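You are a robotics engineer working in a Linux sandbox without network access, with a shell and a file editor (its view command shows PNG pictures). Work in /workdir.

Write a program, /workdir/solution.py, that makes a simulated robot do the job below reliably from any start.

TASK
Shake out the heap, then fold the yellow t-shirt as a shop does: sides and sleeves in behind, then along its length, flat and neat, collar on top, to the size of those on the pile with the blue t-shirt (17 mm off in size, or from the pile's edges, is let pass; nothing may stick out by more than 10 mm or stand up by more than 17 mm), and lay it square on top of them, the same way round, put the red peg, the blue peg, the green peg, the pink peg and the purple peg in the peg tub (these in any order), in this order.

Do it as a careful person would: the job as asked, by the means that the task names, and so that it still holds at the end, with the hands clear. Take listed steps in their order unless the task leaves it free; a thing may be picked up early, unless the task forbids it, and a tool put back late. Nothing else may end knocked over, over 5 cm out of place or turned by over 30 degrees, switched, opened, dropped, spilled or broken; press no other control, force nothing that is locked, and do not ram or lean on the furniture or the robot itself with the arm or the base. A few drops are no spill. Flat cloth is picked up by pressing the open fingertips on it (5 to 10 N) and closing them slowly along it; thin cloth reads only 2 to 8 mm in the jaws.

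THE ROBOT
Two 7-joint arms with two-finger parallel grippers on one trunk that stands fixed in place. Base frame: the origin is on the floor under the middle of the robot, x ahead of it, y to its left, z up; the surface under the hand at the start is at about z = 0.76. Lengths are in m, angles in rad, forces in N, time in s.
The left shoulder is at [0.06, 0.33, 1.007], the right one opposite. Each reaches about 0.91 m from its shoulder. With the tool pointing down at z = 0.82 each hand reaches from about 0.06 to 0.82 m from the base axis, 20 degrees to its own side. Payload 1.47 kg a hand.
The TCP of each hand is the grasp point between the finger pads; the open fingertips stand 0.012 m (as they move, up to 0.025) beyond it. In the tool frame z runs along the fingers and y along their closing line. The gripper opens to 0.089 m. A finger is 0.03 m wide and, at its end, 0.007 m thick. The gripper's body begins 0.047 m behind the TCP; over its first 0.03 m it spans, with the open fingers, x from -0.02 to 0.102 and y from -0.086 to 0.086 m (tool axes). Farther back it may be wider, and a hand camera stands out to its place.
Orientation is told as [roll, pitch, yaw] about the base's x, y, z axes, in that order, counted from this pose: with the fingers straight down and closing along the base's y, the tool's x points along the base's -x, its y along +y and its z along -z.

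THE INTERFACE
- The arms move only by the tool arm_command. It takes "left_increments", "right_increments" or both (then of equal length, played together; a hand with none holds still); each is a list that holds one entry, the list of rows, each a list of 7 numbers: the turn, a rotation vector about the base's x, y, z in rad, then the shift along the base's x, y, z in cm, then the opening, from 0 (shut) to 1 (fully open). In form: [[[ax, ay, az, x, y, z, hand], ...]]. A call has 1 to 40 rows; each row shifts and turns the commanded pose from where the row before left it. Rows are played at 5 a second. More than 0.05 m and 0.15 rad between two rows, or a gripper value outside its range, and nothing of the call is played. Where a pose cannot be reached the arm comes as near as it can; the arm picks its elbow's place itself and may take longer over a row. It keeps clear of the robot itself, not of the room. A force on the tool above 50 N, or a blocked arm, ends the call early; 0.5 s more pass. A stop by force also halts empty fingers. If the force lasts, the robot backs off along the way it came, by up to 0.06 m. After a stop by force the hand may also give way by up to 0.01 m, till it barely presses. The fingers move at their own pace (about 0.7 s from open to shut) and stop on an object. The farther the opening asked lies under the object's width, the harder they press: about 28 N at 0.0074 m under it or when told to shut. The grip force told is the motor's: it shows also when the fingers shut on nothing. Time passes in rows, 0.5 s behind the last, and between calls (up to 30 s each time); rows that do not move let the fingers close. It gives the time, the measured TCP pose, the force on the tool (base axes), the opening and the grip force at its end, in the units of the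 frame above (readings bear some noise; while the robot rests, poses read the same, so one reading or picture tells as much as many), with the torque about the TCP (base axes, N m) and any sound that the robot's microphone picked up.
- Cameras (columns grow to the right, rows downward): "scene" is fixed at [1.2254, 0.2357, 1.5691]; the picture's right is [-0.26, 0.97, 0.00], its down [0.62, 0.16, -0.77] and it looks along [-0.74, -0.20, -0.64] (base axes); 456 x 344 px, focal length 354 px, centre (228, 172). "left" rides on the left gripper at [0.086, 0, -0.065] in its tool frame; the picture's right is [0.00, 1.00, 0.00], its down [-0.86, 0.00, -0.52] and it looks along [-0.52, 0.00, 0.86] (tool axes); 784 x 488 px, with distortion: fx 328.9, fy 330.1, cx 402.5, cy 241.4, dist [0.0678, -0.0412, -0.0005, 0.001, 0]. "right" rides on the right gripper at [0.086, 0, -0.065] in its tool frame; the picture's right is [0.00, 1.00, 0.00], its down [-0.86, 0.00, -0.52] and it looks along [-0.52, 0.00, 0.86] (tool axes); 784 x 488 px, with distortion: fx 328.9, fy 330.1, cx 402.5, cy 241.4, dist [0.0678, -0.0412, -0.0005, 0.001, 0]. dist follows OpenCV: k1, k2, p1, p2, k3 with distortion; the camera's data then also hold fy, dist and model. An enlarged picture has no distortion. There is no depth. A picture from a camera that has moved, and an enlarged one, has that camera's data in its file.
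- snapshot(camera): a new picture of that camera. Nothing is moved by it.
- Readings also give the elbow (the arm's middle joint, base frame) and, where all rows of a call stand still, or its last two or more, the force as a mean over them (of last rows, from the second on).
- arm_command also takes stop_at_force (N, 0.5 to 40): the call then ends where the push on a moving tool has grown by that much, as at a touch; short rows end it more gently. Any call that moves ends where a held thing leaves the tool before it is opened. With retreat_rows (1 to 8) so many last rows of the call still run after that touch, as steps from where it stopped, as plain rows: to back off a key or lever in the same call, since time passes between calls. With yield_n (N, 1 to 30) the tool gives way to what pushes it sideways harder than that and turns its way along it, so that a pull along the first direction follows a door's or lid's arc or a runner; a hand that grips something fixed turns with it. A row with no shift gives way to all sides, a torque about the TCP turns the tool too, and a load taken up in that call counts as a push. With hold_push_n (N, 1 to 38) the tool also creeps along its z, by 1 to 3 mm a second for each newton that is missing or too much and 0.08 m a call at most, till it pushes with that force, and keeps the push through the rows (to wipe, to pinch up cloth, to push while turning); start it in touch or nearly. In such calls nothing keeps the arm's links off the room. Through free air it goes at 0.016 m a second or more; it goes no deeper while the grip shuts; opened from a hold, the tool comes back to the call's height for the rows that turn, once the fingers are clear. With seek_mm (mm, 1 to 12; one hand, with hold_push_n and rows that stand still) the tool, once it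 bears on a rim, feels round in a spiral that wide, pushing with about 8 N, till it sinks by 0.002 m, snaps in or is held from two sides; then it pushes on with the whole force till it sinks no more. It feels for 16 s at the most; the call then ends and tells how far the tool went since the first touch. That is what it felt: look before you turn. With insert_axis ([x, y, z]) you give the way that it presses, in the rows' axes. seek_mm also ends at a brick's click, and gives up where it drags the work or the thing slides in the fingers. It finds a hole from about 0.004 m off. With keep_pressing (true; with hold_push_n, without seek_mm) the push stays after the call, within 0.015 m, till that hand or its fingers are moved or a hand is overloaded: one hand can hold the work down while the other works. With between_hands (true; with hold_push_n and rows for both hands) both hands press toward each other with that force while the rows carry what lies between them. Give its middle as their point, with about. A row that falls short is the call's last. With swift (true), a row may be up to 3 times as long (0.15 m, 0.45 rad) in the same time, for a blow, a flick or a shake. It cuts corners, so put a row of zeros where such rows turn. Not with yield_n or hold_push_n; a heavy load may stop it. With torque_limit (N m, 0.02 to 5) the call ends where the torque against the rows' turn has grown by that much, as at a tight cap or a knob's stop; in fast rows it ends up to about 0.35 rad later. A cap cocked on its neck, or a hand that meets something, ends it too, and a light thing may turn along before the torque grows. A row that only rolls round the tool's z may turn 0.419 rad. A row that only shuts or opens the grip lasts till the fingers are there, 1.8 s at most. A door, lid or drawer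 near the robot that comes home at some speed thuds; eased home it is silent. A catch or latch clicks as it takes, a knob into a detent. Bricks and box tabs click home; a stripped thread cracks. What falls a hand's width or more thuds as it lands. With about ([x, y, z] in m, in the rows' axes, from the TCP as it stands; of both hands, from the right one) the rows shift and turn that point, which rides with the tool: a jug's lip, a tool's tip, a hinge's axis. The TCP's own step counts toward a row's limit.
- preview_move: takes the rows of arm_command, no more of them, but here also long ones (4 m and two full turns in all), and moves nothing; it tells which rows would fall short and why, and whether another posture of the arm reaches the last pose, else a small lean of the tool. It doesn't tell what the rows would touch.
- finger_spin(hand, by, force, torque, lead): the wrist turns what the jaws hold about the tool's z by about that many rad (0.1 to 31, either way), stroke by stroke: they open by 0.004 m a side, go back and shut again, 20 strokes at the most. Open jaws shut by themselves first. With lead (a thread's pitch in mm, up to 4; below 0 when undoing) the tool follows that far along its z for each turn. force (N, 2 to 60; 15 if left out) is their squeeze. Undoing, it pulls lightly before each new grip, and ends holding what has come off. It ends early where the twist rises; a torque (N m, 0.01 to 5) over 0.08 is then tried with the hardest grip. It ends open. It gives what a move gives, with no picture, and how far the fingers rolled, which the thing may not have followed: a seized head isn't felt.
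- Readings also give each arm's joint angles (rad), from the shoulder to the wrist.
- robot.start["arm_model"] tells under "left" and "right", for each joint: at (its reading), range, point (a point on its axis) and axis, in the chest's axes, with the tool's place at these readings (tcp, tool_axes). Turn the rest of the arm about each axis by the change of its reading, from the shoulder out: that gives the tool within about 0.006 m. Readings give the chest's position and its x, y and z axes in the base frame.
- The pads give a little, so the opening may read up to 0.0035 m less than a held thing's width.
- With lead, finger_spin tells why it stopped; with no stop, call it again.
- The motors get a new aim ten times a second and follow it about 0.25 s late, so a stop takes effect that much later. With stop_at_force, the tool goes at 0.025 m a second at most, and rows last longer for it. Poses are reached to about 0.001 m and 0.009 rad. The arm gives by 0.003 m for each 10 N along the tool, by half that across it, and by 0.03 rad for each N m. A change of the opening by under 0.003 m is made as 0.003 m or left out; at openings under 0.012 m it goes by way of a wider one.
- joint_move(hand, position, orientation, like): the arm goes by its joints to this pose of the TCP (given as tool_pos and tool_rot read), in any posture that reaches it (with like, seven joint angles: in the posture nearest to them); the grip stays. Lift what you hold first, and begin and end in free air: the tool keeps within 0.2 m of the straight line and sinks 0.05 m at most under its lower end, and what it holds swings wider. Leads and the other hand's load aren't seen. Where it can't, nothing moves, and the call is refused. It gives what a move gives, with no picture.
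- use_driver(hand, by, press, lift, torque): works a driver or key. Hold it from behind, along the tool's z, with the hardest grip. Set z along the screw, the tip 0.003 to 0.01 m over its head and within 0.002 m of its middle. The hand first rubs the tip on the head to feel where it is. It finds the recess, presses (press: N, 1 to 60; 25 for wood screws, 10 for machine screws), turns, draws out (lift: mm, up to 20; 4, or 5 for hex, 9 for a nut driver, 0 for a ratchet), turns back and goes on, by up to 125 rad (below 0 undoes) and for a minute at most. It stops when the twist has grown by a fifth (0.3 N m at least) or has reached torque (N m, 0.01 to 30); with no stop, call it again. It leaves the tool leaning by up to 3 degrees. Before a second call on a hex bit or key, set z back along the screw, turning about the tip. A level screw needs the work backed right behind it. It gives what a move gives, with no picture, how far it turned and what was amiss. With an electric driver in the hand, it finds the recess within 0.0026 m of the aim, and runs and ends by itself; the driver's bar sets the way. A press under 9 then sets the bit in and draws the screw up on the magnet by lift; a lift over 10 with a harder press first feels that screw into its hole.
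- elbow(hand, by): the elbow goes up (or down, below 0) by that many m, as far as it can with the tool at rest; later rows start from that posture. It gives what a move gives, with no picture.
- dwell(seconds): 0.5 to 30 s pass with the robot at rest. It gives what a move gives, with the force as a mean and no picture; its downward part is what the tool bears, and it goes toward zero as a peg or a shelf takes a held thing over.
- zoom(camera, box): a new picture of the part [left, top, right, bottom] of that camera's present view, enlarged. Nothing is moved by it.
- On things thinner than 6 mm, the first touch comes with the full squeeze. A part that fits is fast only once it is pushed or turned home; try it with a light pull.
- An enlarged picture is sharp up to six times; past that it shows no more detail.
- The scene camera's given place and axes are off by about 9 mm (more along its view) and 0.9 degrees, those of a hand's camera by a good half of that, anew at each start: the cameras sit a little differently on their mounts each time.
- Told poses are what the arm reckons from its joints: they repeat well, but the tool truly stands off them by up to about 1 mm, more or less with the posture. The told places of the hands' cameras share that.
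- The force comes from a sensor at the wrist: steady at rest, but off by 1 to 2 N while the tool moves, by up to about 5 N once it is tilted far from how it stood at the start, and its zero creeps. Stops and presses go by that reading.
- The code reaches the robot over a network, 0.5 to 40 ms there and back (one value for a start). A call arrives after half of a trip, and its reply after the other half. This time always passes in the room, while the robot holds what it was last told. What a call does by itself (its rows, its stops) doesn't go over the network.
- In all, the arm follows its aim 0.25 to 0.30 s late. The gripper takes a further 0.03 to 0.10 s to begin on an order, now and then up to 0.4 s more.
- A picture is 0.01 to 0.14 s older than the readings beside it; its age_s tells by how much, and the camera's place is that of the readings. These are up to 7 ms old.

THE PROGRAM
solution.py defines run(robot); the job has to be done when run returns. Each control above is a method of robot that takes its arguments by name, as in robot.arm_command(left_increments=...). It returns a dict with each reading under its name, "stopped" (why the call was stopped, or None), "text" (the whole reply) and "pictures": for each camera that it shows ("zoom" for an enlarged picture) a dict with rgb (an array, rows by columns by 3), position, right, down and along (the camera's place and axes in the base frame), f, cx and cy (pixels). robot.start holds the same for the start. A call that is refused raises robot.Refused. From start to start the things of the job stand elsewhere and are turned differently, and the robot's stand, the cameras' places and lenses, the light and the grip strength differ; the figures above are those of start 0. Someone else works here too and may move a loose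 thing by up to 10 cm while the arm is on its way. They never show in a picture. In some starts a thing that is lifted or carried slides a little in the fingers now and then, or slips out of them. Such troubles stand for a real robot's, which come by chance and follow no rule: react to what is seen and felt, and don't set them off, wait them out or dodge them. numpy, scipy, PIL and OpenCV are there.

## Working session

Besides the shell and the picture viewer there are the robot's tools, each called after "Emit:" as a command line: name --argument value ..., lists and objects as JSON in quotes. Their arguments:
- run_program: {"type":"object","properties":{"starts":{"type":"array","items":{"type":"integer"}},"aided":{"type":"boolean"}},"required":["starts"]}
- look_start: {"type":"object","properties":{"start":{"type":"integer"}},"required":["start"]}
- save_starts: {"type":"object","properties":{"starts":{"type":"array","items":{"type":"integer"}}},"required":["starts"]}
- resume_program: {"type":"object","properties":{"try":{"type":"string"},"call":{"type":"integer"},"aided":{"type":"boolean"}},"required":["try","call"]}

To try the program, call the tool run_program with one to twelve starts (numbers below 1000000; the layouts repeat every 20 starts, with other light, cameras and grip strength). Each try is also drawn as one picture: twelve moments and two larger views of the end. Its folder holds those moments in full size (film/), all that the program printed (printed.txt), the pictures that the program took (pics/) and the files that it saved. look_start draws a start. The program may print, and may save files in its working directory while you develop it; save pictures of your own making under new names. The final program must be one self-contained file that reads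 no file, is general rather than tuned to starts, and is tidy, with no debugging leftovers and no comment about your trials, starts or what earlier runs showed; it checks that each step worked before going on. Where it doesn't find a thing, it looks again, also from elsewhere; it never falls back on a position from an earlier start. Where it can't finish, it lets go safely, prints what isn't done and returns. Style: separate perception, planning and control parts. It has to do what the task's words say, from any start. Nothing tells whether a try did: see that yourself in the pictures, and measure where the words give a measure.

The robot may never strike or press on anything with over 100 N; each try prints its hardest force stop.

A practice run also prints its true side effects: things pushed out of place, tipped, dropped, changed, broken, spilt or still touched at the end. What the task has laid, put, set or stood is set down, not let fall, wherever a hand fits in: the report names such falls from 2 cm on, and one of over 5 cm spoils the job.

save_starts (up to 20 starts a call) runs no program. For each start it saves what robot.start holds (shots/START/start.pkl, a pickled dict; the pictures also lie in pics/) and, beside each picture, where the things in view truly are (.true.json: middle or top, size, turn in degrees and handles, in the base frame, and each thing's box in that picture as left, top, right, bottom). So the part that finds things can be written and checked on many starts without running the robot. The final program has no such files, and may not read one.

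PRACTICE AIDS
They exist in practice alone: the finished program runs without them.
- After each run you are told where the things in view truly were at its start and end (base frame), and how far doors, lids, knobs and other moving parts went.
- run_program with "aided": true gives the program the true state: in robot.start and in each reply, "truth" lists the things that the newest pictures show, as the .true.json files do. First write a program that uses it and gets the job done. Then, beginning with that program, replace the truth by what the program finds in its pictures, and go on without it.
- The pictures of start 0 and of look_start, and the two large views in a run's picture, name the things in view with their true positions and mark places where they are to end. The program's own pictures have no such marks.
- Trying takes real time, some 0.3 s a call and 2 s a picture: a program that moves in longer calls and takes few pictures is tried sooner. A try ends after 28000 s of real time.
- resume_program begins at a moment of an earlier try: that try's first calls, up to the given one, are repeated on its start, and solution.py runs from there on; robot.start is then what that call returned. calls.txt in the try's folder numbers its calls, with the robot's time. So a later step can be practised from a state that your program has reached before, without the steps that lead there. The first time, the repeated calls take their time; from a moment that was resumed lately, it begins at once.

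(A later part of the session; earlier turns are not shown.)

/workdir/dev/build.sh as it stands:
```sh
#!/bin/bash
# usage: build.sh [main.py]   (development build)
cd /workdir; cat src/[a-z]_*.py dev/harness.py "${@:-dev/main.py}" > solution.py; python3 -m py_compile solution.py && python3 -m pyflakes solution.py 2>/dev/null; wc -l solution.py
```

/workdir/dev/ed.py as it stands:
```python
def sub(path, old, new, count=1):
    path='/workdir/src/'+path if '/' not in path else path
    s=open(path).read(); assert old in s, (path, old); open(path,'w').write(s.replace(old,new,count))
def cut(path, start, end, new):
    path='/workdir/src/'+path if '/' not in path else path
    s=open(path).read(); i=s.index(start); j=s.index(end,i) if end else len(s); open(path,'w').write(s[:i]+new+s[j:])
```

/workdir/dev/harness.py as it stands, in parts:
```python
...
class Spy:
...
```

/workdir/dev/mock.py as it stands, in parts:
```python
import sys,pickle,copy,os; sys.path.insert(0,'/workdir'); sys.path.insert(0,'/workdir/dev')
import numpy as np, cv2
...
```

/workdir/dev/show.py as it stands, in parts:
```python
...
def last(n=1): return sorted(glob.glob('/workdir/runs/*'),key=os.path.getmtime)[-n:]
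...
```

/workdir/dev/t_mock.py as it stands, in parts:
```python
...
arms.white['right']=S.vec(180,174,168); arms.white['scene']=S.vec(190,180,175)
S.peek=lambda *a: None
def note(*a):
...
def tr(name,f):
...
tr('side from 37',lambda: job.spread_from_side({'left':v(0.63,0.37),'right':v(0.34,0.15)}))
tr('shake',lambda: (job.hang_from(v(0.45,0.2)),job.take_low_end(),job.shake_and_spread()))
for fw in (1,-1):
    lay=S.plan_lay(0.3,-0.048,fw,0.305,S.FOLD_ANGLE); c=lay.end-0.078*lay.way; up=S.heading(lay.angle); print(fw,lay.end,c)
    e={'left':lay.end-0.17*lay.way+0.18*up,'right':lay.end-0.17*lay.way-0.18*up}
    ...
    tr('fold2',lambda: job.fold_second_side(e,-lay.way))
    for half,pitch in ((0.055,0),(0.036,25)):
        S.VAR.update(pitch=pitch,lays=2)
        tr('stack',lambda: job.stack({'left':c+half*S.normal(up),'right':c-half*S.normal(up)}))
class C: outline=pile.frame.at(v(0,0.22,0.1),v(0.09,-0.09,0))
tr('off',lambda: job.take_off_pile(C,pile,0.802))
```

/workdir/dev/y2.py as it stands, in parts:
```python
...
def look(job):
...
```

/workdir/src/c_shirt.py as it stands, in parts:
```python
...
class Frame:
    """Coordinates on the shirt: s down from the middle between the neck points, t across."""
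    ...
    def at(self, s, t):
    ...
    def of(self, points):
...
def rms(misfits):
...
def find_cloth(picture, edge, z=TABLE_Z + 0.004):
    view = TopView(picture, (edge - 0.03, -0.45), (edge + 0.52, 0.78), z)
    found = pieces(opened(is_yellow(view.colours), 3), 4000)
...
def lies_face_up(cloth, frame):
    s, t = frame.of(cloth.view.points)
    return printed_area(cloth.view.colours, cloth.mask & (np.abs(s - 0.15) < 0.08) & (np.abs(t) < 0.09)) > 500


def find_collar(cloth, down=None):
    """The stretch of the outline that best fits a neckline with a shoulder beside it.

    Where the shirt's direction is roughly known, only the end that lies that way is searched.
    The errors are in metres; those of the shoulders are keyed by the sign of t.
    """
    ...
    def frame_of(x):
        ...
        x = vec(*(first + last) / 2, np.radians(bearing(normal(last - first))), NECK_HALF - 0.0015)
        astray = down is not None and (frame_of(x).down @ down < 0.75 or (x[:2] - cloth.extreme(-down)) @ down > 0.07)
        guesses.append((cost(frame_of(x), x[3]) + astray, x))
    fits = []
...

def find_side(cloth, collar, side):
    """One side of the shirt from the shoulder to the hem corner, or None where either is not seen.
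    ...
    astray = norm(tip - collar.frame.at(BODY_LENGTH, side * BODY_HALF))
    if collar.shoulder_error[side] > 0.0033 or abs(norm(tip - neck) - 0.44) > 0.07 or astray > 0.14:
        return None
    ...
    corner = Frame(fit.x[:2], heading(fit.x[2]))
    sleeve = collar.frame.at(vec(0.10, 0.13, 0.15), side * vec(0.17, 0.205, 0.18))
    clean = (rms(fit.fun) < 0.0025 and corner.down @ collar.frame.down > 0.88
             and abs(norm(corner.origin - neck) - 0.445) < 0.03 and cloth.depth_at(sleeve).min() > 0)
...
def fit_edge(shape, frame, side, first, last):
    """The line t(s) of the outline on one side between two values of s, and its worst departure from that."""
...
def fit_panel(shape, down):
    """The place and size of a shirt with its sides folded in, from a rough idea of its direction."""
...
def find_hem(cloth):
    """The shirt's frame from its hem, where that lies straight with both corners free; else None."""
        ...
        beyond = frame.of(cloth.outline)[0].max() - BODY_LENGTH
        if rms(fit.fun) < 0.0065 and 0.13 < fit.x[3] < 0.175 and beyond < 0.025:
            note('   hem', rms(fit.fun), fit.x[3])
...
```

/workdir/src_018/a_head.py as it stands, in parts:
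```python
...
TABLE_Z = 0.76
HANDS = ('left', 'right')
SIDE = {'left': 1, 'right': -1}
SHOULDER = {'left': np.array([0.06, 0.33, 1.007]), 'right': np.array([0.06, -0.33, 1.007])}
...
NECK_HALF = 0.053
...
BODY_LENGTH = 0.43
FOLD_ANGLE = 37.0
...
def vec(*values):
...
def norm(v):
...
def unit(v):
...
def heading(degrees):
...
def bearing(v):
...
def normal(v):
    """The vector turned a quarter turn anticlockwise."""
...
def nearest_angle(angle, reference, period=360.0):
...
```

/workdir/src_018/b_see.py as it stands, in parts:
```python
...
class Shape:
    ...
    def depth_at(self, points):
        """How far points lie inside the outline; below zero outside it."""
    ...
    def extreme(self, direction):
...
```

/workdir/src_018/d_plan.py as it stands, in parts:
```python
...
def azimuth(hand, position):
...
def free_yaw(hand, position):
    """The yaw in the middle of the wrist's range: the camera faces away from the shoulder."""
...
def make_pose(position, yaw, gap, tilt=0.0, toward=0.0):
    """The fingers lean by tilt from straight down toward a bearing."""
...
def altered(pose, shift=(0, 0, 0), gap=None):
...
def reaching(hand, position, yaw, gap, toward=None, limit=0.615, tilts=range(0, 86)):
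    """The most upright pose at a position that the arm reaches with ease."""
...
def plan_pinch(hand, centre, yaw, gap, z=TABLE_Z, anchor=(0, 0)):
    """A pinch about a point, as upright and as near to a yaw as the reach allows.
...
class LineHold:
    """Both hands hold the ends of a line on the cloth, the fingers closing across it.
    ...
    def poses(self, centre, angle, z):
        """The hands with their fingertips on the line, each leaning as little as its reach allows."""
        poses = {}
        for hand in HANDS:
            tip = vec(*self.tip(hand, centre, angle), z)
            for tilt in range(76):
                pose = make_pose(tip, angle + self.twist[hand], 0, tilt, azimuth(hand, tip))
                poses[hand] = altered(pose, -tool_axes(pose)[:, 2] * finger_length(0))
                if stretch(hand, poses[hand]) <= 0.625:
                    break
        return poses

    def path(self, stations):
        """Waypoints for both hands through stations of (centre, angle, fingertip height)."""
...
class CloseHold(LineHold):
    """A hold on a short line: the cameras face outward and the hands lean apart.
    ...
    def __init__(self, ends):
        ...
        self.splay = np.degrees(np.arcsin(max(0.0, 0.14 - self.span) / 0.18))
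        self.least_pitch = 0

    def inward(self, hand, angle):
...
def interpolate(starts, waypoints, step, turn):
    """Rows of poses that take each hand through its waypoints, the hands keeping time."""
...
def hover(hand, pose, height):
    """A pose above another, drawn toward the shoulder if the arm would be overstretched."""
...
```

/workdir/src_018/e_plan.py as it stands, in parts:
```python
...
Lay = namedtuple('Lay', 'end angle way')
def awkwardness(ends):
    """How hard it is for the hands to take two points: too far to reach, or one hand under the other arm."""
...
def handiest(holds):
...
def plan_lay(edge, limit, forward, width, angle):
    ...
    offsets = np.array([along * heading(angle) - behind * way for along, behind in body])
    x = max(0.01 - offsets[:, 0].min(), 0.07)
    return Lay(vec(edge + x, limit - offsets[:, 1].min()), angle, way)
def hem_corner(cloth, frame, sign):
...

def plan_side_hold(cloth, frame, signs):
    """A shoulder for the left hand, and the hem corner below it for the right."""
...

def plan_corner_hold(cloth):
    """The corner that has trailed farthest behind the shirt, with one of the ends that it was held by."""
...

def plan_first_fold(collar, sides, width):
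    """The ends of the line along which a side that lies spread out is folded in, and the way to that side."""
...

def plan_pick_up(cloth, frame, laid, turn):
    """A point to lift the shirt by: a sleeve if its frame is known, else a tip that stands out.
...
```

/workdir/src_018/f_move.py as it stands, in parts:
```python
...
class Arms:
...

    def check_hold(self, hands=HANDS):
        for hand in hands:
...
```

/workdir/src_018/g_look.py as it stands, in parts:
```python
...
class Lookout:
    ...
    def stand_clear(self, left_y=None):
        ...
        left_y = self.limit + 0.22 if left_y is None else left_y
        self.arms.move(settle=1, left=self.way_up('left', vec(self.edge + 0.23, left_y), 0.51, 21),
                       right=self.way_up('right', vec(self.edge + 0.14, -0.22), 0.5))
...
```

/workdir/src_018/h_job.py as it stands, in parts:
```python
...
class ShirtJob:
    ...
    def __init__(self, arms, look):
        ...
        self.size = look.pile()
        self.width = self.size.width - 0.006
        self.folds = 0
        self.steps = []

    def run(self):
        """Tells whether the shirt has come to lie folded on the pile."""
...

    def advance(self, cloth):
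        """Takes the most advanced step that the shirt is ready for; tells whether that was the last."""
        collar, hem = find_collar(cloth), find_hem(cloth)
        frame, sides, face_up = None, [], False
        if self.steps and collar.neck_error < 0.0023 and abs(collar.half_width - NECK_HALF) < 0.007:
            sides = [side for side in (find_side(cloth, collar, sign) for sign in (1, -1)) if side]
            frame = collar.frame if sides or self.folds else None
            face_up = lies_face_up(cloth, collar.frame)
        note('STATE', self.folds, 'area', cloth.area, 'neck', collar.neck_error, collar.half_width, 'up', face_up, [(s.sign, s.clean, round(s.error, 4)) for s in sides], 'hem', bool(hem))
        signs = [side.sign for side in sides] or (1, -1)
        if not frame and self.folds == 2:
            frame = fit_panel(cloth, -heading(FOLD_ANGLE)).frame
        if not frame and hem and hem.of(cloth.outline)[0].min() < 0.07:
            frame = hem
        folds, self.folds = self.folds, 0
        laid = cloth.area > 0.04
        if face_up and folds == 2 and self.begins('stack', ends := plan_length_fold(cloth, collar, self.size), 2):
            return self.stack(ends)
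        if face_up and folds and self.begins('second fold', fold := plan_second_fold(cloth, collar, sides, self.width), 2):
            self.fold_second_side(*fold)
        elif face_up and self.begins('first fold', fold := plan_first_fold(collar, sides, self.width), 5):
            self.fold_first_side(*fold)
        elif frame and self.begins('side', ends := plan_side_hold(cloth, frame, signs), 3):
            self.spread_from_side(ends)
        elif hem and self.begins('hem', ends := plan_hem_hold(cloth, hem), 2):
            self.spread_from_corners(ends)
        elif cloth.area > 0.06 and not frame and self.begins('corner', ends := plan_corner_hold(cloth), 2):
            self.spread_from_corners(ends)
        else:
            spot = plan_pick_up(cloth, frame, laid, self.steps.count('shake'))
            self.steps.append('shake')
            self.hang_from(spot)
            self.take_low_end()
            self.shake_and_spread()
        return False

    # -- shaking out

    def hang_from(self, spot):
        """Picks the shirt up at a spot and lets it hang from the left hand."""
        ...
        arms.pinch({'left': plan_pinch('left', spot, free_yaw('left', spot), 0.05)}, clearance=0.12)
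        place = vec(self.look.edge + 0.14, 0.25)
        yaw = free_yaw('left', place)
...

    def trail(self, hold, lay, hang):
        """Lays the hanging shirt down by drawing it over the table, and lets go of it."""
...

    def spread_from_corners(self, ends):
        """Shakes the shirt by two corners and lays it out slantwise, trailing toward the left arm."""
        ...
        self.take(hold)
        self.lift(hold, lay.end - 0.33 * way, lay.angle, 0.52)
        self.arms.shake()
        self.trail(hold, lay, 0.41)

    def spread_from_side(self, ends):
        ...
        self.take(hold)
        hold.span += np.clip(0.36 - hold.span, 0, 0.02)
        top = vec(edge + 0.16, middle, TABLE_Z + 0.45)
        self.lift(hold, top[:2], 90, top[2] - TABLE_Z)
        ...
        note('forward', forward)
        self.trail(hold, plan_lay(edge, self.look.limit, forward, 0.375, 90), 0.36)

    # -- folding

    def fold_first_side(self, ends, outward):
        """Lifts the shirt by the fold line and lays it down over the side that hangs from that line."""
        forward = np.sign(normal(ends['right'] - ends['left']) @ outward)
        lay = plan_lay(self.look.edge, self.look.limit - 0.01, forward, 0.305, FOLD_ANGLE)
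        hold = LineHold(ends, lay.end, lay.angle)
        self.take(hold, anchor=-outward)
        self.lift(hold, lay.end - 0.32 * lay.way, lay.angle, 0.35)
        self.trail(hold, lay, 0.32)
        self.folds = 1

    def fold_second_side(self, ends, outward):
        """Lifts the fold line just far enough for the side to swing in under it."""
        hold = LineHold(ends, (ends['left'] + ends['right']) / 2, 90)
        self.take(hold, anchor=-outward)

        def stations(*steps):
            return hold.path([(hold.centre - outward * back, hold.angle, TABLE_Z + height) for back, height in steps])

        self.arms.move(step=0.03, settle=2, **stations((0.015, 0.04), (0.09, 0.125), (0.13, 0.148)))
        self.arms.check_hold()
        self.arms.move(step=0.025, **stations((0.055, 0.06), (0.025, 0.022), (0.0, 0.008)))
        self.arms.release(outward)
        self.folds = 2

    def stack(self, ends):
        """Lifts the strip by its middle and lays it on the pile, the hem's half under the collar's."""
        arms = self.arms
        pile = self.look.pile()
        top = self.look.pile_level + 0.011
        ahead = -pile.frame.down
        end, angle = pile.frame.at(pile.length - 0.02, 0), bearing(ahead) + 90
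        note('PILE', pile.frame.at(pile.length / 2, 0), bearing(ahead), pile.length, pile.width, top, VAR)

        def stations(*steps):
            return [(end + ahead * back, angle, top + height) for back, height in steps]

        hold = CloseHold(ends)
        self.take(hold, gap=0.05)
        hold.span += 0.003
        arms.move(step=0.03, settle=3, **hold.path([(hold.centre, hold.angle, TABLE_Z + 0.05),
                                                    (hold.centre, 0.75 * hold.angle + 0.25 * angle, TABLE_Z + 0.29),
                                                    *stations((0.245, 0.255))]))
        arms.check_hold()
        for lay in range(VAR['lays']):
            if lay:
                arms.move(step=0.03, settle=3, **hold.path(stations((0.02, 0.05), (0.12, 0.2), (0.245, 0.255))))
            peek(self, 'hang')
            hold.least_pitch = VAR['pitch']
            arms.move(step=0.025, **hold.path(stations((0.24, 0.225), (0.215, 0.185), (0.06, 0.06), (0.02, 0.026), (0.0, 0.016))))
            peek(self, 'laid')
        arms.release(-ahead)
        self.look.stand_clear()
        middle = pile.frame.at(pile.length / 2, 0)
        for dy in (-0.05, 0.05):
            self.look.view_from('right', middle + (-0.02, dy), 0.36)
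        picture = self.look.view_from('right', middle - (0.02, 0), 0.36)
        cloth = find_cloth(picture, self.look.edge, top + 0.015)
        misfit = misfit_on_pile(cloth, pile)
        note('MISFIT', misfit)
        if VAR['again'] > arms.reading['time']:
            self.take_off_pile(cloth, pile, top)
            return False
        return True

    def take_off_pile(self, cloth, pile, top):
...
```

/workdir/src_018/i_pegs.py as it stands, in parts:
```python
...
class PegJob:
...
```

View /tmp/a.png

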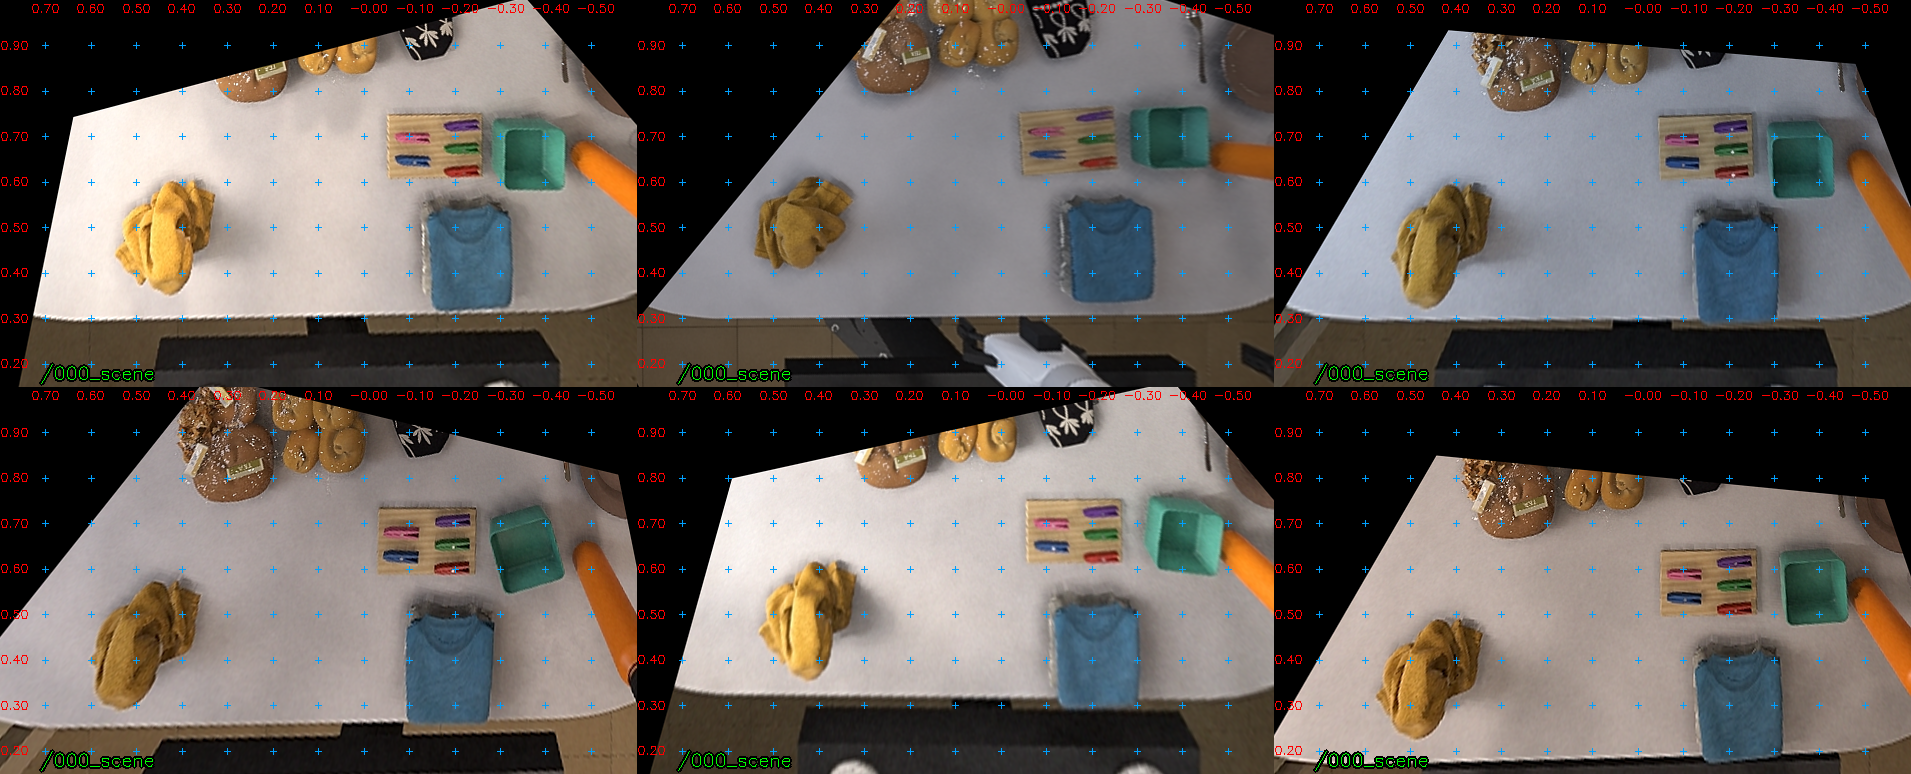

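```bash
cd /workdir; python3 - <<'E'
import sys; sys.path.insert(0,'/workdir/dev')
from ed import *
# ---- perception
sub('c_shirt.py','(edge + 0.52, 0.78), z)','(edge + 0.51, 0.78), z)')
sub('c_shirt.py','''(np.abs(t) < 0.09)) > 500''','''(np.abs(t) < 0.09)) > 350''')
sub('c_shirt.py','''def find_collar(cloth, down=None):''','''def find_collar(cloth, expected=None):''')
sub('c_shirt.py','''    Where the shirt's direction is roughly known, only the end that lies that way is searched.
''','''    Where the shirt is expected to lie in some frame, only the outline near that frame's origin is searched.
''')
sub('c_shirt.py','''        astray = down is not None and (frame_of(x).down @ down < 0.75 or (x[:2] - cloth.extreme(-down)) @ down > 0.07)
''','''        astray = bool(expected) and (frame_of(x).down @ expected.down < 0.8 or norm(x[:2] - expected.origin) > 0.06)
''')
sub('c_shirt.py','''def find_side(cloth, collar, side):''','''def is_sound(cloth, collar):
    """Whether a collar fits well enough, with a whole shirt below it, to be believed without other signs."""
    s = collar.frame.of(cloth.outline)[0]
    return (collar.neck_error + min(collar.shoulder_error.values()) < 0.0064
            and cloth.area > 0.07 and s.min() > -0.03 and s.max() > 0.35)


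def find_side(cloth, collar, side):''')
sub('c_shirt.py','collar.shoulder_error[side] > 0.0033','collar.shoulder_error[side] > 0.0036')
sub('c_shirt.py','''collar.frame.at(vec(0.10, 0.13, 0.15), side * vec(0.17, 0.205, 0.18))''','''collar.frame.at(vec(0.09, 0.14), side * vec(0.16, 0.18))''')
sub('c_shirt.py','rms(fit.fun) < 0.0025 and','rms(fit.fun) < 0.0032 and')
sub('c_shirt.py','''beyond < 0.025:''','''beyond < 0.025 and cloth.area > 0.07:''')

# ---- poses
sub('d_plan.py','''        """The hands with their fingertips on the line, each leaning as little as its reach allows."""
        poses = {}
        for hand in HANDS:
            tip = vec(*self.tip(hand, centre, angle), z)
            for tilt in range(76):
                pose = make_pose(tip, angle + self.twist[hand], 0, tilt, azimuth(hand, tip))
''','''        """The hands with their fingertips on the line, each leaning as little as its reach allows.

        They lean about the line where that helps enough, since any other lean wrinkles the cloth.
        """
        poses = {}
        for hand in HANDS:
            tip = vec(*self.tip(hand, centre, angle), z)
            outward = azimuth(hand, tip)
            toward = np.clip(nearest_angle(angle + 90, outward, 180), outward - 33, outward + 33)
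            for tilt in range(76):
                pose = make_pose(tip, angle + self.twist[hand], 0, tilt, toward)
''')
sub('d_plan.py','''        self.least_pitch = 0
''','''        self.least_pitch = 0
''')

# ---- plans
sub('e_plan.py','x = max(0.01 - offsets[:, 0].min(), 0.07)','x = max(0.004 - offsets[:, 0].min(), 0.07)')
cut('e_plan.py','def plan_side_hold','def plan_corner_hold','''def side_ends(cloth, frame, sign):
    """A shoulder for the left hand, and the hem corner below it for the right.

    Where the side is short, its hem is tucked in; it is then taken higher up, so that the hem can fall free.
    """
    shoulder = np.array([frame.at(s, sign * t) for t in (0.1, 0.085, 0.07) for s in np.arange(0.03, 0.1, 0.002)])
    shoulder = shoulder[cloth.depth_at(shoulder) > 0.018]
    low = hem_corner(cloth, frame, sign)
    s, t = frame.of(low)
    if not len(shoulder) or s < 0.24 or sign * t < 0:
        return None
    if np.hypot(s, t) < 0.385:
        flank = frame.at(max(s - 0.07, 0.235), sign * np.arange(0.2, 0.03, -0.002))
        low = next(iter(flank[cloth.depth_at(flank) > 0.02]), low)
    return {'left': shoulder[0], 'right': low}


def plan_side_hold(cloth, frame, signs):
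    """The ends of the first of some sides that the hands can take."""
    holds = (side_ends(cloth, frame, sign) for sign in signs)
    return next((ends for ends in holds if ends and handiest([ends])), None)


''')
cut('e_plan.py','def plan_first_fold','def plan_pick_up','''def strip_widths(pile):
    """How wide to fold the shirt at the shoulders and at the hem; both ends spread when it is laid on the pile."""
    return pile.width - vec(VAR['shoulder'], VAR['hem'])


def plan_first_fold(collar, sides, widths):
    """The ends of the line along which a side that lies spread out is folded in, and the way to that side."""
    shoulder, hem = widths / 2 + 0.003
    options = [({'left': collar.frame.at(0.048, side.sign * (collar.half_width - NECK_HALF + shoulder)),
                 'right': side.frame.at(BODY_LENGTH - 0.022, side.sign * hem)},
                side.sign * side.frame.across) for side in sides if side.clean]
    return min((option for option in options if handiest(option[:1])), key=lambda option: awkwardness(option[0]),
               default=None)


def plan_second_fold(cloth, collar, sides, widths):
    """The same for the other side, measured from the first fold; None unless that fold is straight and in place."""
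    for side in sides:
        hem = side.frame.at(BODY_LENGTH, 0)
        frame = Frame(collar.frame.origin, hem - collar.frame.origin)
        length = norm(hem - frame.origin)
        line, waver = fit_edge(cloth, frame, -side.sign, 0.06, length - 0.025)
        places = vec(0.048, length - 0.022)
        folds = -side.sign * np.polyval(line, places)
        note('   half', side.clean, side.error, 'length', length, 'folds', folds, 'want', widths / 2, 'waver', waver)
        if side.clean and waver < 0.009 and np.all(np.abs(folds - widths / 2) < (0.013, 0.019)):
            return dict(zip(HANDS, frame.at(places, side.sign * (widths - folds)))), side.sign * frame.across
    return None


def plan_length_fold(cloth, collar, pile):
    """The ends of the line across the folded strip; None unless the strip is straight and as wide as planned."""
    strip = fit_panel(cloth, cloth.centre - collar.frame.origin)
    off_centre = strip.frame.of(collar.frame.origin)[1]

    def edges(s):
        return vec(*(np.polyval(fit_edge(cloth, strip.frame, -SIDE[hand], s - 0.03, s + 0.03)[0], s) for hand in HANDS))

    s = pile.length + 0.016
    widths = vec(*(np.ptp(edges(place)) for place in (0.07, s, strip.length - 0.05)))
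    note('   strip', strip.length, strip.width, widths, strip_widths(pile), strip.waver, off_centre)
    if (strip.width > pile.width + 0.008 or widths[:2].min() < pile.width - 0.034 or strip.waver > 0.011
            or abs(strip.length - BODY_LENGTH) > 0.035 or abs(off_centre) > 0.016):
        return None
    return {hand: strip.frame.at(s, t + VAR['inset'] * SIDE[hand]) for hand, t in zip(HANDS, edges(s))}


''')

# ---- looking
sub('g_look.py',"vec(self.edge + 0.23, left_y), 0.51, 21)","vec(self.edge + 0.25, left_y), 0.545, 22)")

# ---- control
sub('f_move.py','''    def check_hold(self''','''    def tension(self):
        """The pull between the two hands."""
        way = unit(self.pose['left'][:3] - self.pose['right'][:3])
        return (vec(*self.reading['right_ft_force']) - self.reading['left_ft_force']) @ way / 2

    def check_hold(self''')

# ---- the job
sub('h_job.py','''        self.width = self.size.width - 0.006
        self.folds = 0
''','''        self.folds = 0
        self.expected = None
        self.free_side = None
''')
cut('h_job.py','    def advance(self, cloth)','    # -- shaking out','''    def advance(self, cloth):
        """Takes the most advanced step that the shirt is ready for; tells whether that was the last."""
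        folds, expected, free_side = self.folds, self.expected, self.free_side
        self.folds, self.expected, self.free_side = 0, None, None
        collar, hem = find_collar(cloth, expected), find_hem(cloth)
        frame, sides = None, []
        if is_sound(cloth, collar) or expected and collar.neck_error < 0.0045:
            frame = collar.frame
            sides = [side for side in (find_side(cloth, collar, sign) for sign in (1, -1)) if side]
        face_up = bool(frame) and lies_face_up(cloth, frame)
        note('STATE', folds, 'area', cloth.area, 'neck', collar.neck_error, collar.half_width, 'up', face_up, [(s.sign, bool(s.clean), round(s.error, 4)) for s in sides], 'hem', bool(hem), 'frame', bool(frame), 'exp', expected and (expected.origin.round(3).tolist(), round(bearing(expected.down)), free_side, round(norm(expected.origin - collar.frame.origin), 3)))
        frame = frame or expected or (hem if hem and hem.of(cloth.outline)[0].min() < 0.07 else None)
        signs = [free_side] if free_side else sorted((1, -1), key=lambda sign: (
            sign not in [side.sign for side in sides], sign if face_up else -sign))
        widths = strip_widths(self.size)
        if face_up and folds == 2 and self.begins('stack', ends := plan_length_fold(cloth, collar, self.size), 2):
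            return self.stack(ends)
        if face_up and folds and self.begins('second fold', fold := plan_second_fold(cloth, collar, sides, widths), 2):
            self.fold_second_side(*fold)
        elif face_up and self.begins('first fold', fold := plan_first_fold(collar, sides, widths), 6):
            self.fold_first_side(*fold)
        elif frame and self.begins('side', ends := plan_side_hold(cloth, frame, signs), 4):
            self.spread_from_side(ends)
        elif hem and self.begins('hem', ends := plan_hem_hold(cloth, hem), 2):
            self.spread_from_corners(ends)
        elif cloth.area > 0.07 and not frame and self.begins('corner', ends := plan_corner_hold(cloth), 2):
            self.spread_from_corners(ends)
        else:
            spot = plan_pick_up(cloth, frame, cloth.area > 0.04, self.steps.count('shake'))
            self.steps.append('shake')
            self.stand_by()
            self.arms.pinch({'left': plan_pinch('left', spot, free_yaw('left', spot), 0.05)}, clearance=0.12)
            self.shake_out()
        return False

''')
cut('h_job.py','    def hang_from(self, spot)','        place = vec(self.look.edge + 0.14, 0.25)','''    def stand_by(self):
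        """Levels the right wrist, ready to look at the shirt from the side."""
        self.arms.level_wrist('right', self.side_view(SHOULDER['right'][:2] + 0.7 * heading(10), 0, TABLE_Z + 0.355))

    def shake_out(self):
        """Shakes out the shirt that the left hand has pinched, and lays it on the table."""
        note('HANG', self.arms.fingertips('left'))
        self.hang()
        self.take_low_end()
        self.shake_and_spread()

    def hang(self):
        """Lets the shirt hang from the left hand."""
        arms = self.arms
''')
cut('h_job.py','    def trail(self, hold, lay, hang)','    def spread_from_corners','''    def tauten(self, hold, z, most):
        """Draws the hands apart by small steps, till the line between them takes a slight pull."""
        self.arms.move(settle=2, **hold.poses(hold.centre, hold.angle, z))
        slack, span = self.arms.tension(), hold.span
        pulls = []
        while hold.span < span + most and self.arms.tension() < slack + 0.8:
            hold.span += 0.004
            self.arms.move(settle=2, **hold.poses(hold.centre, hold.angle, z))
            pulls.append(self.arms.tension() - slack)
        note('   tauten', slack, np.array(pulls))

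    def trail(self, hold, lay, hang):
        """Lays the hanging shirt down by drawing it over the table, and lets go of it."""
        def stations(*steps):
            return hold.path([(lay.end - lay.way * back, lay.angle, TABLE_Z + height) for back, height in steps])

        self.arms.move(step=0.035, settle=3, **stations((hang + 0.03, hang + 0.035)))
        self.arms.check_hold()
        self.arms.move(step=0.035, **stations((hang + 0.03, hang), (hang - 0.02, hang - 0.085), (0.1, 0.065),
                                              (0.04, 0.018), (0.0, 0.008)))
        self.arms.release(lay.way)

    def expect(self, hold, lay):
        """Notes how a shirt should lie that has been trailed by one side, its shoulder in the left hand."""
        shoulder = hold.tip('left', lay.end, lay.angle)
        self.expected = Frame(shoulder + 0.048 * heading(lay.angle) - 0.075 * lay.way, -heading(lay.angle))
        self.free_side = -int(np.sign(self.expected.across @ lay.way))

''')
sub('h_job.py','''        self.lift(hold, lay.end - 0.33 * way, lay.angle, 0.52)
        self.arms.shake()
        self.trail(hold, lay, 0.41)''','''        self.lift(hold, lay.end - 0.33 * way, lay.angle, 0.52)
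        self.arms.shake()
        self.trail(hold, lay, 0.4)''')
sub('h_job.py','''        hold.span += np.clip(0.36 - hold.span, 0, 0.02)
''','''        hold.span += np.clip(0.37 - hold.span, 0.004, 0.016)
''')
sub('h_job.py','''        self.trail(hold, plan_lay(edge, self.look.limit, forward, 0.375, 90), 0.36)
''','''        lay = plan_lay(edge, self.look.limit, forward, 0.375, 90)
        lay = lay._replace(end=lay.end + (0, max(0.0, 0.36 - hold.span) / 2))
        self.trail(hold, lay, 0.35)
        self.expect(hold, lay)
''')
cut('h_job.py','    def fold_first_side','    def stack(self','''    def fold_first_side(self, ends, outward):
        """Lifts the shirt by the fold line and lays it down over the side that hangs from that line."""
        forward = np.sign(normal(ends['right'] - ends['left']) @ outward)
        lay = plan_lay(self.look.edge, self.look.limit - 0.005, forward, 0.3, FOLD_ANGLE)
        hold = LineHold(ends, lay.end, lay.angle)
        self.take(hold, anchor=-outward)
        hold.span += 0.006
        self.lift(hold, lay.end - 0.33 * lay.way, lay.angle, 0.38)
        self.trail(hold, lay, 0.33)
        self.expect(hold, lay)
        self.folds = 1

    def fold_second_side(self, ends, outward):
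        """Lifts the fold line just far enough for the side to swing in under it."""
        hold = LineHold(ends, (ends['left'] + ends['right']) / 2, 90)
        self.take(hold, anchor=-outward)
        hold.span += 0.006
        lay = Lay(hold.centre, hold.angle, outward)

        def stations(*steps):
            return hold.path([(lay.end - outward * back, lay.angle, TABLE_Z + height) for back, height in steps])

        self.arms.move(step=0.03, settle=2, **stations((0.015, 0.04), (0.09, 0.12), (VAR['back'], 0.148)))
        self.arms.check_hold()
        self.arms.move(step=0.025, **stations((0.07, 0.06), (0.03, 0.02), (-VAR['over'], 0.008)))
        self.arms.release(outward)
        self.expect(hold, lay)
        self.folds, self.free_side = 2, None

''')
cut('h_job.py','    def stack(self',None,'''    def stack(self, ends):
        """Lifts the strip by its middle and lays it on the pile, the hem's half under the collar's."""
        arms = self.arms
        pile = self.look.pile()
        top = self.look.pile_level + 0.011
        ahead = -pile.frame.down
        end, angle = pile.frame.at(pile.length - 0.013, 0), bearing(ahead) + 90
        note('PILE', pile.frame.at(pile.length / 2, 0), bearing(ahead), pile.length, pile.width, top, VAR)

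        def stations(*steps):
            return [(end + ahead * back, angle, top + height) for back, height in steps]

        hold = CloseHold(ends)
        self.take(hold, gap=0.05)
        self.tauten(hold, TABLE_Z + 0.05, 0.018)
        arms.move(step=0.03, settle=3, **hold.path([(hold.centre, 0.75 * hold.angle + 0.25 * angle, TABLE_Z + 0.3),
                                                    *stations((0.24, 0.265))]))
        arms.check_hold()
        peek(self, 'hang')
        hold.least_pitch = VAR['pitch']
        arms.move(step=0.025, **hold.path(stations((0.24, 0.235), (0.215, 0.185), (0.06, 0.06), (0.02, 0.026), (0.0, 0.016))))
        peek(self, 'laid')
        arms.release(-ahead)
        self.look.stand_clear()
        middle = pile.frame.at(pile.length / 2, 0)
        for dy in (-0.05, 0.05):
            self.look.view_from('right', middle + (-0.02, dy), 0.36)
        picture = self.look.view_from('right', middle - (0.02, 0), 0.36)
        cloth = find_cloth(picture, self.look.edge, top + 0.015)
        misfit = misfit_on_pile(cloth, pile)
        note('MISFIT', misfit)
        after_stack(self, pile, top)
        if VAR['again'] > arms.reading['time']:
            self.take_off_pile(cloth, pile, top)
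            return False
        return True

    def take_off_pile(self, cloth, pile, top):
        """Lifts a shirt that does not lie as it should off the pile by its shoulder, and shakes it out anew."""
        arms = self.arms
        spots = pile.frame.at(np.arange(0.045, pile.length - 0.03, 0.002), -0.06)
        spot = spots[np.argmax(cloth.depth_at(spots) >= min(0.018, cloth.depth_at(spots).max()))]
        arms.move(right=self.look.way_up('right', vec(self.look.edge + 0.1, -0.55), 0.5))
        arms.pinch({'left': plan_pinch('left', spot, nearest_angle(90, free_yaw('left', spot), 180), 0.04, top + 0.01)})
        place = vec(self.look.edge + 0.2, 0.2)
        arms.move(left=[hover('left', arms.pose['left'], 0.15),
                        reaching('left', vec(*place, TABLE_Z + 0.3), free_yaw('left', place), 0)])
        self.stand_by()
        self.steps.append('shake')
        self.shake_out()
''')
E
cat > dev/main.py <<'E'

import random, zlib
VAR = {'inset': 0.03, 'pitch': 0, 'time': 560, 'again': 370, 'shoulder': 0.014, 'hem': 0.024, 'back': 0.13, 'over': 0.0}
_rng = random.Random(0)
def _draw():
    r = _rng
    VAR.update(inset=r.choice((0.027, 0.036)), pitch=r.choice((0, 25)), shoulder=r.choice((0.010, 0.018)), hem=r.choice((0.018, 0.034)),
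               back=r.choice((0.13, 0.15)), over=r.choice((0.0, 0.012)))
    note('VAR', VAR)
def peek(job, what):
    note('PEEK', what, job.arms.gap('left'), job.arms.gap('right'))
    job.arms.robot.zoom(camera='scene', box=[70, 60, 270, 250])
    job.arms.shot('left'); job.arms.shot('right')
def after_stack(job, pile, top):
    arms = job.arms
    if _rng.random() < 0.5:
        for s, t in ((0.07, 0.06), (0.07, -0.06), (0.12, 0.0), (0.2, -0.05), (0.2, 0.05)):
            p = make_pose(vec(*pile.frame.at(s, t), top + 0.06), -180, 0.03)
            arms.move(right=[hover('right', p, 0.01), p])
            arms.play(interpolate(arms.pose, {'right': [altered(p, (0, 0, -0.04))]}, 0.006, 0.1), stop_at_force=5)
            note('PAT', s, t, arms.fingertips('right'))
            arms.move(right=p)
        middle = pile.frame.at(pile.length / 2, 0)
        for dy in (-0.05, 0.05, 0.0):
            job.look.view_from('right', middle + (-0.02, dy), 0.36)
        note('PATTED')
    _draw()

_run = run
def run(robot):
    _rng.seed(zlib.crc32(robot.start['pictures']['scene']['rgb'].tobytes()))
    _draw()
    PegJob.run = lambda self: []
    _run(Spy(robot))
E
bash dev/build.sh; cat dev/mock.py | head -80
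```

```text
1632 solution.py
import sys,pickle,copy,os; sys.path.insert(0,'/workdir'); sys.path.insert(0,'/workdir/dev')
import numpy as np, cv2
from scipy.spatial.transform import Rotation as Rot
from util import load, project
from kin import K,R0
class Refused(Exception): pass
def segdist(a,b,c,d):
    t=np.linspace(0,1,12)[:,None]; P=a+(b-a)*t; Q=c+(d-c)*t
    return np.linalg.norm(P[:,None]-Q[None],axis=2).min()
def capsules(h,q):
    t,R,P,A=K[h].fk(q); z=R[:,2]; x=R[:,0]; y=R[:,1]
    top=t-0.247*z
    return [('upper',P[1],P[3],0.06),('fore1',P[3],P[5]+0.22*A[4]*np.sign((P[3]-P[5])@A[4]),0.055),('fore',P[5]+0.22*A[4]*np.sign((P[3]-P[5])@A[4]),P[5],0.05),('wrist',P[5],top,0.045),('body',top,t-0.09*z,0.04),('palm',t-0.08*z+0.03*y,t-0.08*z-0.03*y,0.035),('cam',t-0.15*z+0.03*x,t-0.075*z+0.085*x,0.022),('box',t-0.085*z-0.04*x+0.008*y,t-0.085*z-0.04*x-0.008*y,0.021),('fing',t-0.05*z,t+0.01*z,0.018)]
class Mock:
    Refused=Refused
    def __init__(s,start=0,tex='runs/003_start0/pics/029_left.png',err=np.zeros(6),verbose=False):
        s.start=pickle.load(open(f'/workdir/shots/{start}/start.pkl','rb')); s.d={k:v for k,v in s.start.items() if k not in('pictures','arm_model')}
        s.tex=load('/workdir/'+tex); s.err=err; s.v=verbose; s.n=0
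        s.p={h:np.array(s.d[h+'_tool_pos']) for h in K}; s.R={h:Rot.from_euler('xyz',s.d[h+'_tool_rot']).as_matrix()@R0 for h in K}
        s.q={h:np.array(s.d[h+'_joint angles']) for h in K}; s.g={h:1.0 for h in K}; s.t=0; s.rays=None
    def out(s):
        s.n+=1
        for h in K:
            s.d[h+'_tool_pos']=list(s.p[h]); s.d[h+'_tool_rot']=list(Rot.from_matrix(s.R[h]@R0).as_euler('xyz')); s.d[h+'_joint angles']=list(s.q[h])
            s.d[h+'_finger_gap']=max(0.003,s.g[h]*0.089)
        s.d.update(time=s.t,stopped=None,text='',pictures={}); return dict(s.d)
    def arm_command(s,swift=False,**k):
        rows={h:k[h+'_increments'][0] for h in K if h+'_increments' in k}; n=len(next(iter(rows.values()))); assert all(len(r)==n for r in rows.values()) and n<=40
        worst={}; near=(1,)
        for i in range(n):
            for h,r in rows.items():
                r=np.array(r[i]); m=3 if swift else 1
                assert np.linalg.norm(r[:3])<=0.15*m and np.linalg.norm(r[3:6])<=5*m and 0<=r[6]<=1,(h,i,r)
                s.p[h]=s.p[h]+r[3:6]/100; s.R[h]=Rot.from_rotvec(r[:3]).as_matrix()@s.R[h]; s.g[h]=r[6]
                q=s.q[h].copy(); q[2]*=0.9
                s.q[h],e=K[h].ik(s.p[h],s.R[h],q,25)
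                if e>0.004: worst[h]=f'{i} {e:.3f} {s.p[h].round(2)} {s.q[h].round(1)}'
            near=min(near,min((segdist(a[1],a[2],b[1],b[2])-a[3]-b[3],a[0],b[0],i) for a in capsules('left',s.q['left']) for b in capsules('right',s.q['right'])))
        s.t+=n*0.2+0.5
        if worst: print(f'#{s.n+1} IK',worst)
        if near[0]<float(os.environ.get("N",0.02)): print(f'#{s.n+1} NEAR {near[0]:.3f}',*near[1:])
        if s.v: print(f'#{s.n+1} {s.t:.1f}',*[f'{h[0]} {s.p[h].round(3)} {s.q[h].round(1)}' for h in rows])
        return s.out()
    def elbow(s,hand,by):
        for _ in range(20):
            q=s.q[hand].copy(); q[2]*=0.7; s.q[hand],e=K[hand].ik(s.p[hand],s.R[hand],q)
        s.t+=1; return s.out()
    def joint_move(s,hand,position,orientation,like):
        s.p[hand]=np.array(position); s.R[hand]=Rot.from_euler('xyz',orientation).as_matrix()@R0; s.q[hand],e=K[hand].ik(s.p[hand],s.R[hand],like); s.t+=3
        if s.v: print('jm',s.q[hand].round(2),e)
        return s.out()
    def dwell(s,seconds): s.t+=seconds; return s.out()
    def snapshot(s,camera):
        o=s.out(); pic=dict(s.start['pictures'][camera])
        if camera!='scene':
            R=s.R[camera]; A=R@np.array([[0,1,0],[-0.857,0,-0.515],[-0.515,0,0.857]]).T; A=Rot.from_matrix(A).as_matrix(); c=s.p[camera]+R@[0.086,0,-0.065]
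            pic.update(position=c,right=A[:,0],down=A[:,1],along=A[:,2])
            H,W=pic['rgb'].shape[:2]; uv=np.dstack(np.meshgrid(np.arange(W)+.5,np.arange(H)+.5)).reshape(-1,1,2)
            n=cv2.undistortPoints(uv,np.array([[pic['f'],0,pic['cx']],[0,pic['fy'],pic['cy']],[0,0,1]]),np.array(pic['dist'])).reshape(H,W,2)
            c2=c+A@s.err[:3]; A2=A@Rot.from_rotvec(s.err[3:]).as_matrix()
            d=np.dstack([n,np.ones((H,W))])@A2.T; P=c2+d*((0.76-c2[2])/np.minimum(d[...,2],-1e-3))[...,None]
            m=project(s.tex,P).astype(np.float32)-0.5; im=cv2.remap(s.tex['rgb'],m[...,0],m[...,1],cv2.INTER_LINEAR)
            if camera=='right' and s.g['left']==0 and s.p['left'][2]>1.3:
                im[:]=(180,165,160); t=s.p['left']; a=A[:,0]*0.07
                cv2.fillPoly(im,[project(pic,np.array([t-[0,0,0.3]+a,t-[0,0,0.48],t-[0,0,0.3]-a])).astype(np.int32)],(200,140,50))
            pic['rgb']=im
        o['pictures']={camera:pic}; return o
if __name__=='__main__':
    import solution
    os.chdir('/tmp'); open('notes.txt','w')
    m=Mock(int(sys.argv[1]),*sys.argv[2:3],err=np.array([0.003,-0.004,0.002,0.006,-0.005,0.004]),verbose='V' in os.environ); solution.run(m)
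    print(*[l for l in open('notes.txt') if '   . ' not in l],sep='')
```

```bash
cd /workdir; python3 - <<'E'
import sys; sys.path.insert(0,'/workdir/dev')
from ed import *
sub('e_plan.py','for t in (0.1, 0.085, 0.07) for s','for t in (0.1, 0.085, 0.07, 0.055) for s')
sub('/workdir/dev/main.py','_rng.random() < 0.5','_rng.random() < 0.3')
sub('/workdir/dev/main.py','top + 0.06), -180','top + 0.07), -180')
sub('/workdir/dev/main.py','(0, 0, -0.04)','(0, 0, -0.05)')
sub('/workdir/dev/t_mock.py',"tr('shake',lambda: (job.hang_from(v(0.45,0.2)),job.take_low_end(),job.shake_and_spread()))","tr('side short',lambda: job.spread_from_side({'left':v(0.45,0.33),'right':v(0.40,0.14)}))\ntr('shake',lambda: (job.stand_by(),arms.pinch({'left':S.plan_pinch('left',v(0.45,0.2),170,0.05)}),job.shake_out()))")
sub('/workdir/dev/t_mock.py',"S.plan_lay(0.3,-0.048,fw,0.305,","S.plan_lay(0.3,-0.043,fw,0.3,")
sub('/workdir/dev/t_mock.py',"((0.055,0),(0.036,25))","((0.06,0),(0.045,25))")
sub('/workdir/dev/t_mock.py',"pitch=pitch,lays=2","pitch=pitch,again=0")
sub('/workdir/dev/t_mock.py',"class C: outline=","class C:\n    depth_at=staticmethod(lambda p: np.ones(len(p)))\n    outline=")
sub('/workdir/dev/t_mock.py',"S.peek=lambda *a: None","S.peek=lambda *a: None; S._rng.seed(1); S.find_cloth=lambda *a: None; S.misfit_on_pile=lambda *a: 0")
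E
bash dev/build.sh; N=0.03 timeout 550 python3 dev/t_mock.py
```

```text
1632 solution.py
(np.float64(0.23010556234719043), np.float64(0.1914801679400321), 0.0014846769816959787)
== hem
== corner
== corner2
== corner3
== side from hem
== side from 37
== side short
#61 NEAR 0.029 box cam 14
#62 NEAR 0.029 box cam 11
== shake
1 [0.60011958 0.08037208] [0.55317801 0.14266565]
== fold1
== fold1 again
== fold2
== stack
   close 6.3793702084428014 [0.38, 0.604]
#108 NEAR 0.022 box box 20
#109 NEAR 0.022 box box 12
#110 NEAR 0.022 box box 2
#111 NEAR 0.026 box box 0
#112 NEAR 0.030 box box 0
== stack
   close 16.127620213160757 [0.357, 0.604]
#148 NEAR 0.030 box box 20
#149 NEAR 0.030 box box 0
#150 NEAR 0.030 box box 2
#158 IK {'right': '6 0.015 [ 0.31 -0.31  0.89] [-0.3 -1.2  0.1  3.2  0.7  0.9  0.9]'}
-1 [0.46772028 0.25607189] [0.51466185 0.19377832]
== fold1
== fold1 again
== fold2
== stack
   close 6.37937020844281 [0.332, 0.606]
#188 NEAR 0.022 box box 20
#189 NEAR 0.022 box box 12
#190 NEAR 0.022 box box 2
#191 NEAR 0.026 box box 0
#192 NEAR 0.030 box box 0
== stack
   close 16.127620213160757 [0.311, 0.604]
#207 NEAR 0.030 box box 20
#208 NEAR 0.030 box box 0
#209 NEAR 0.030 box box 2
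#217 IK {'right': '6 0.016 [ 0.31 -0.31  0.89] [-0.3 -1.2  0.1  3.2  0.7  0.9  0.9]'}
== off
```

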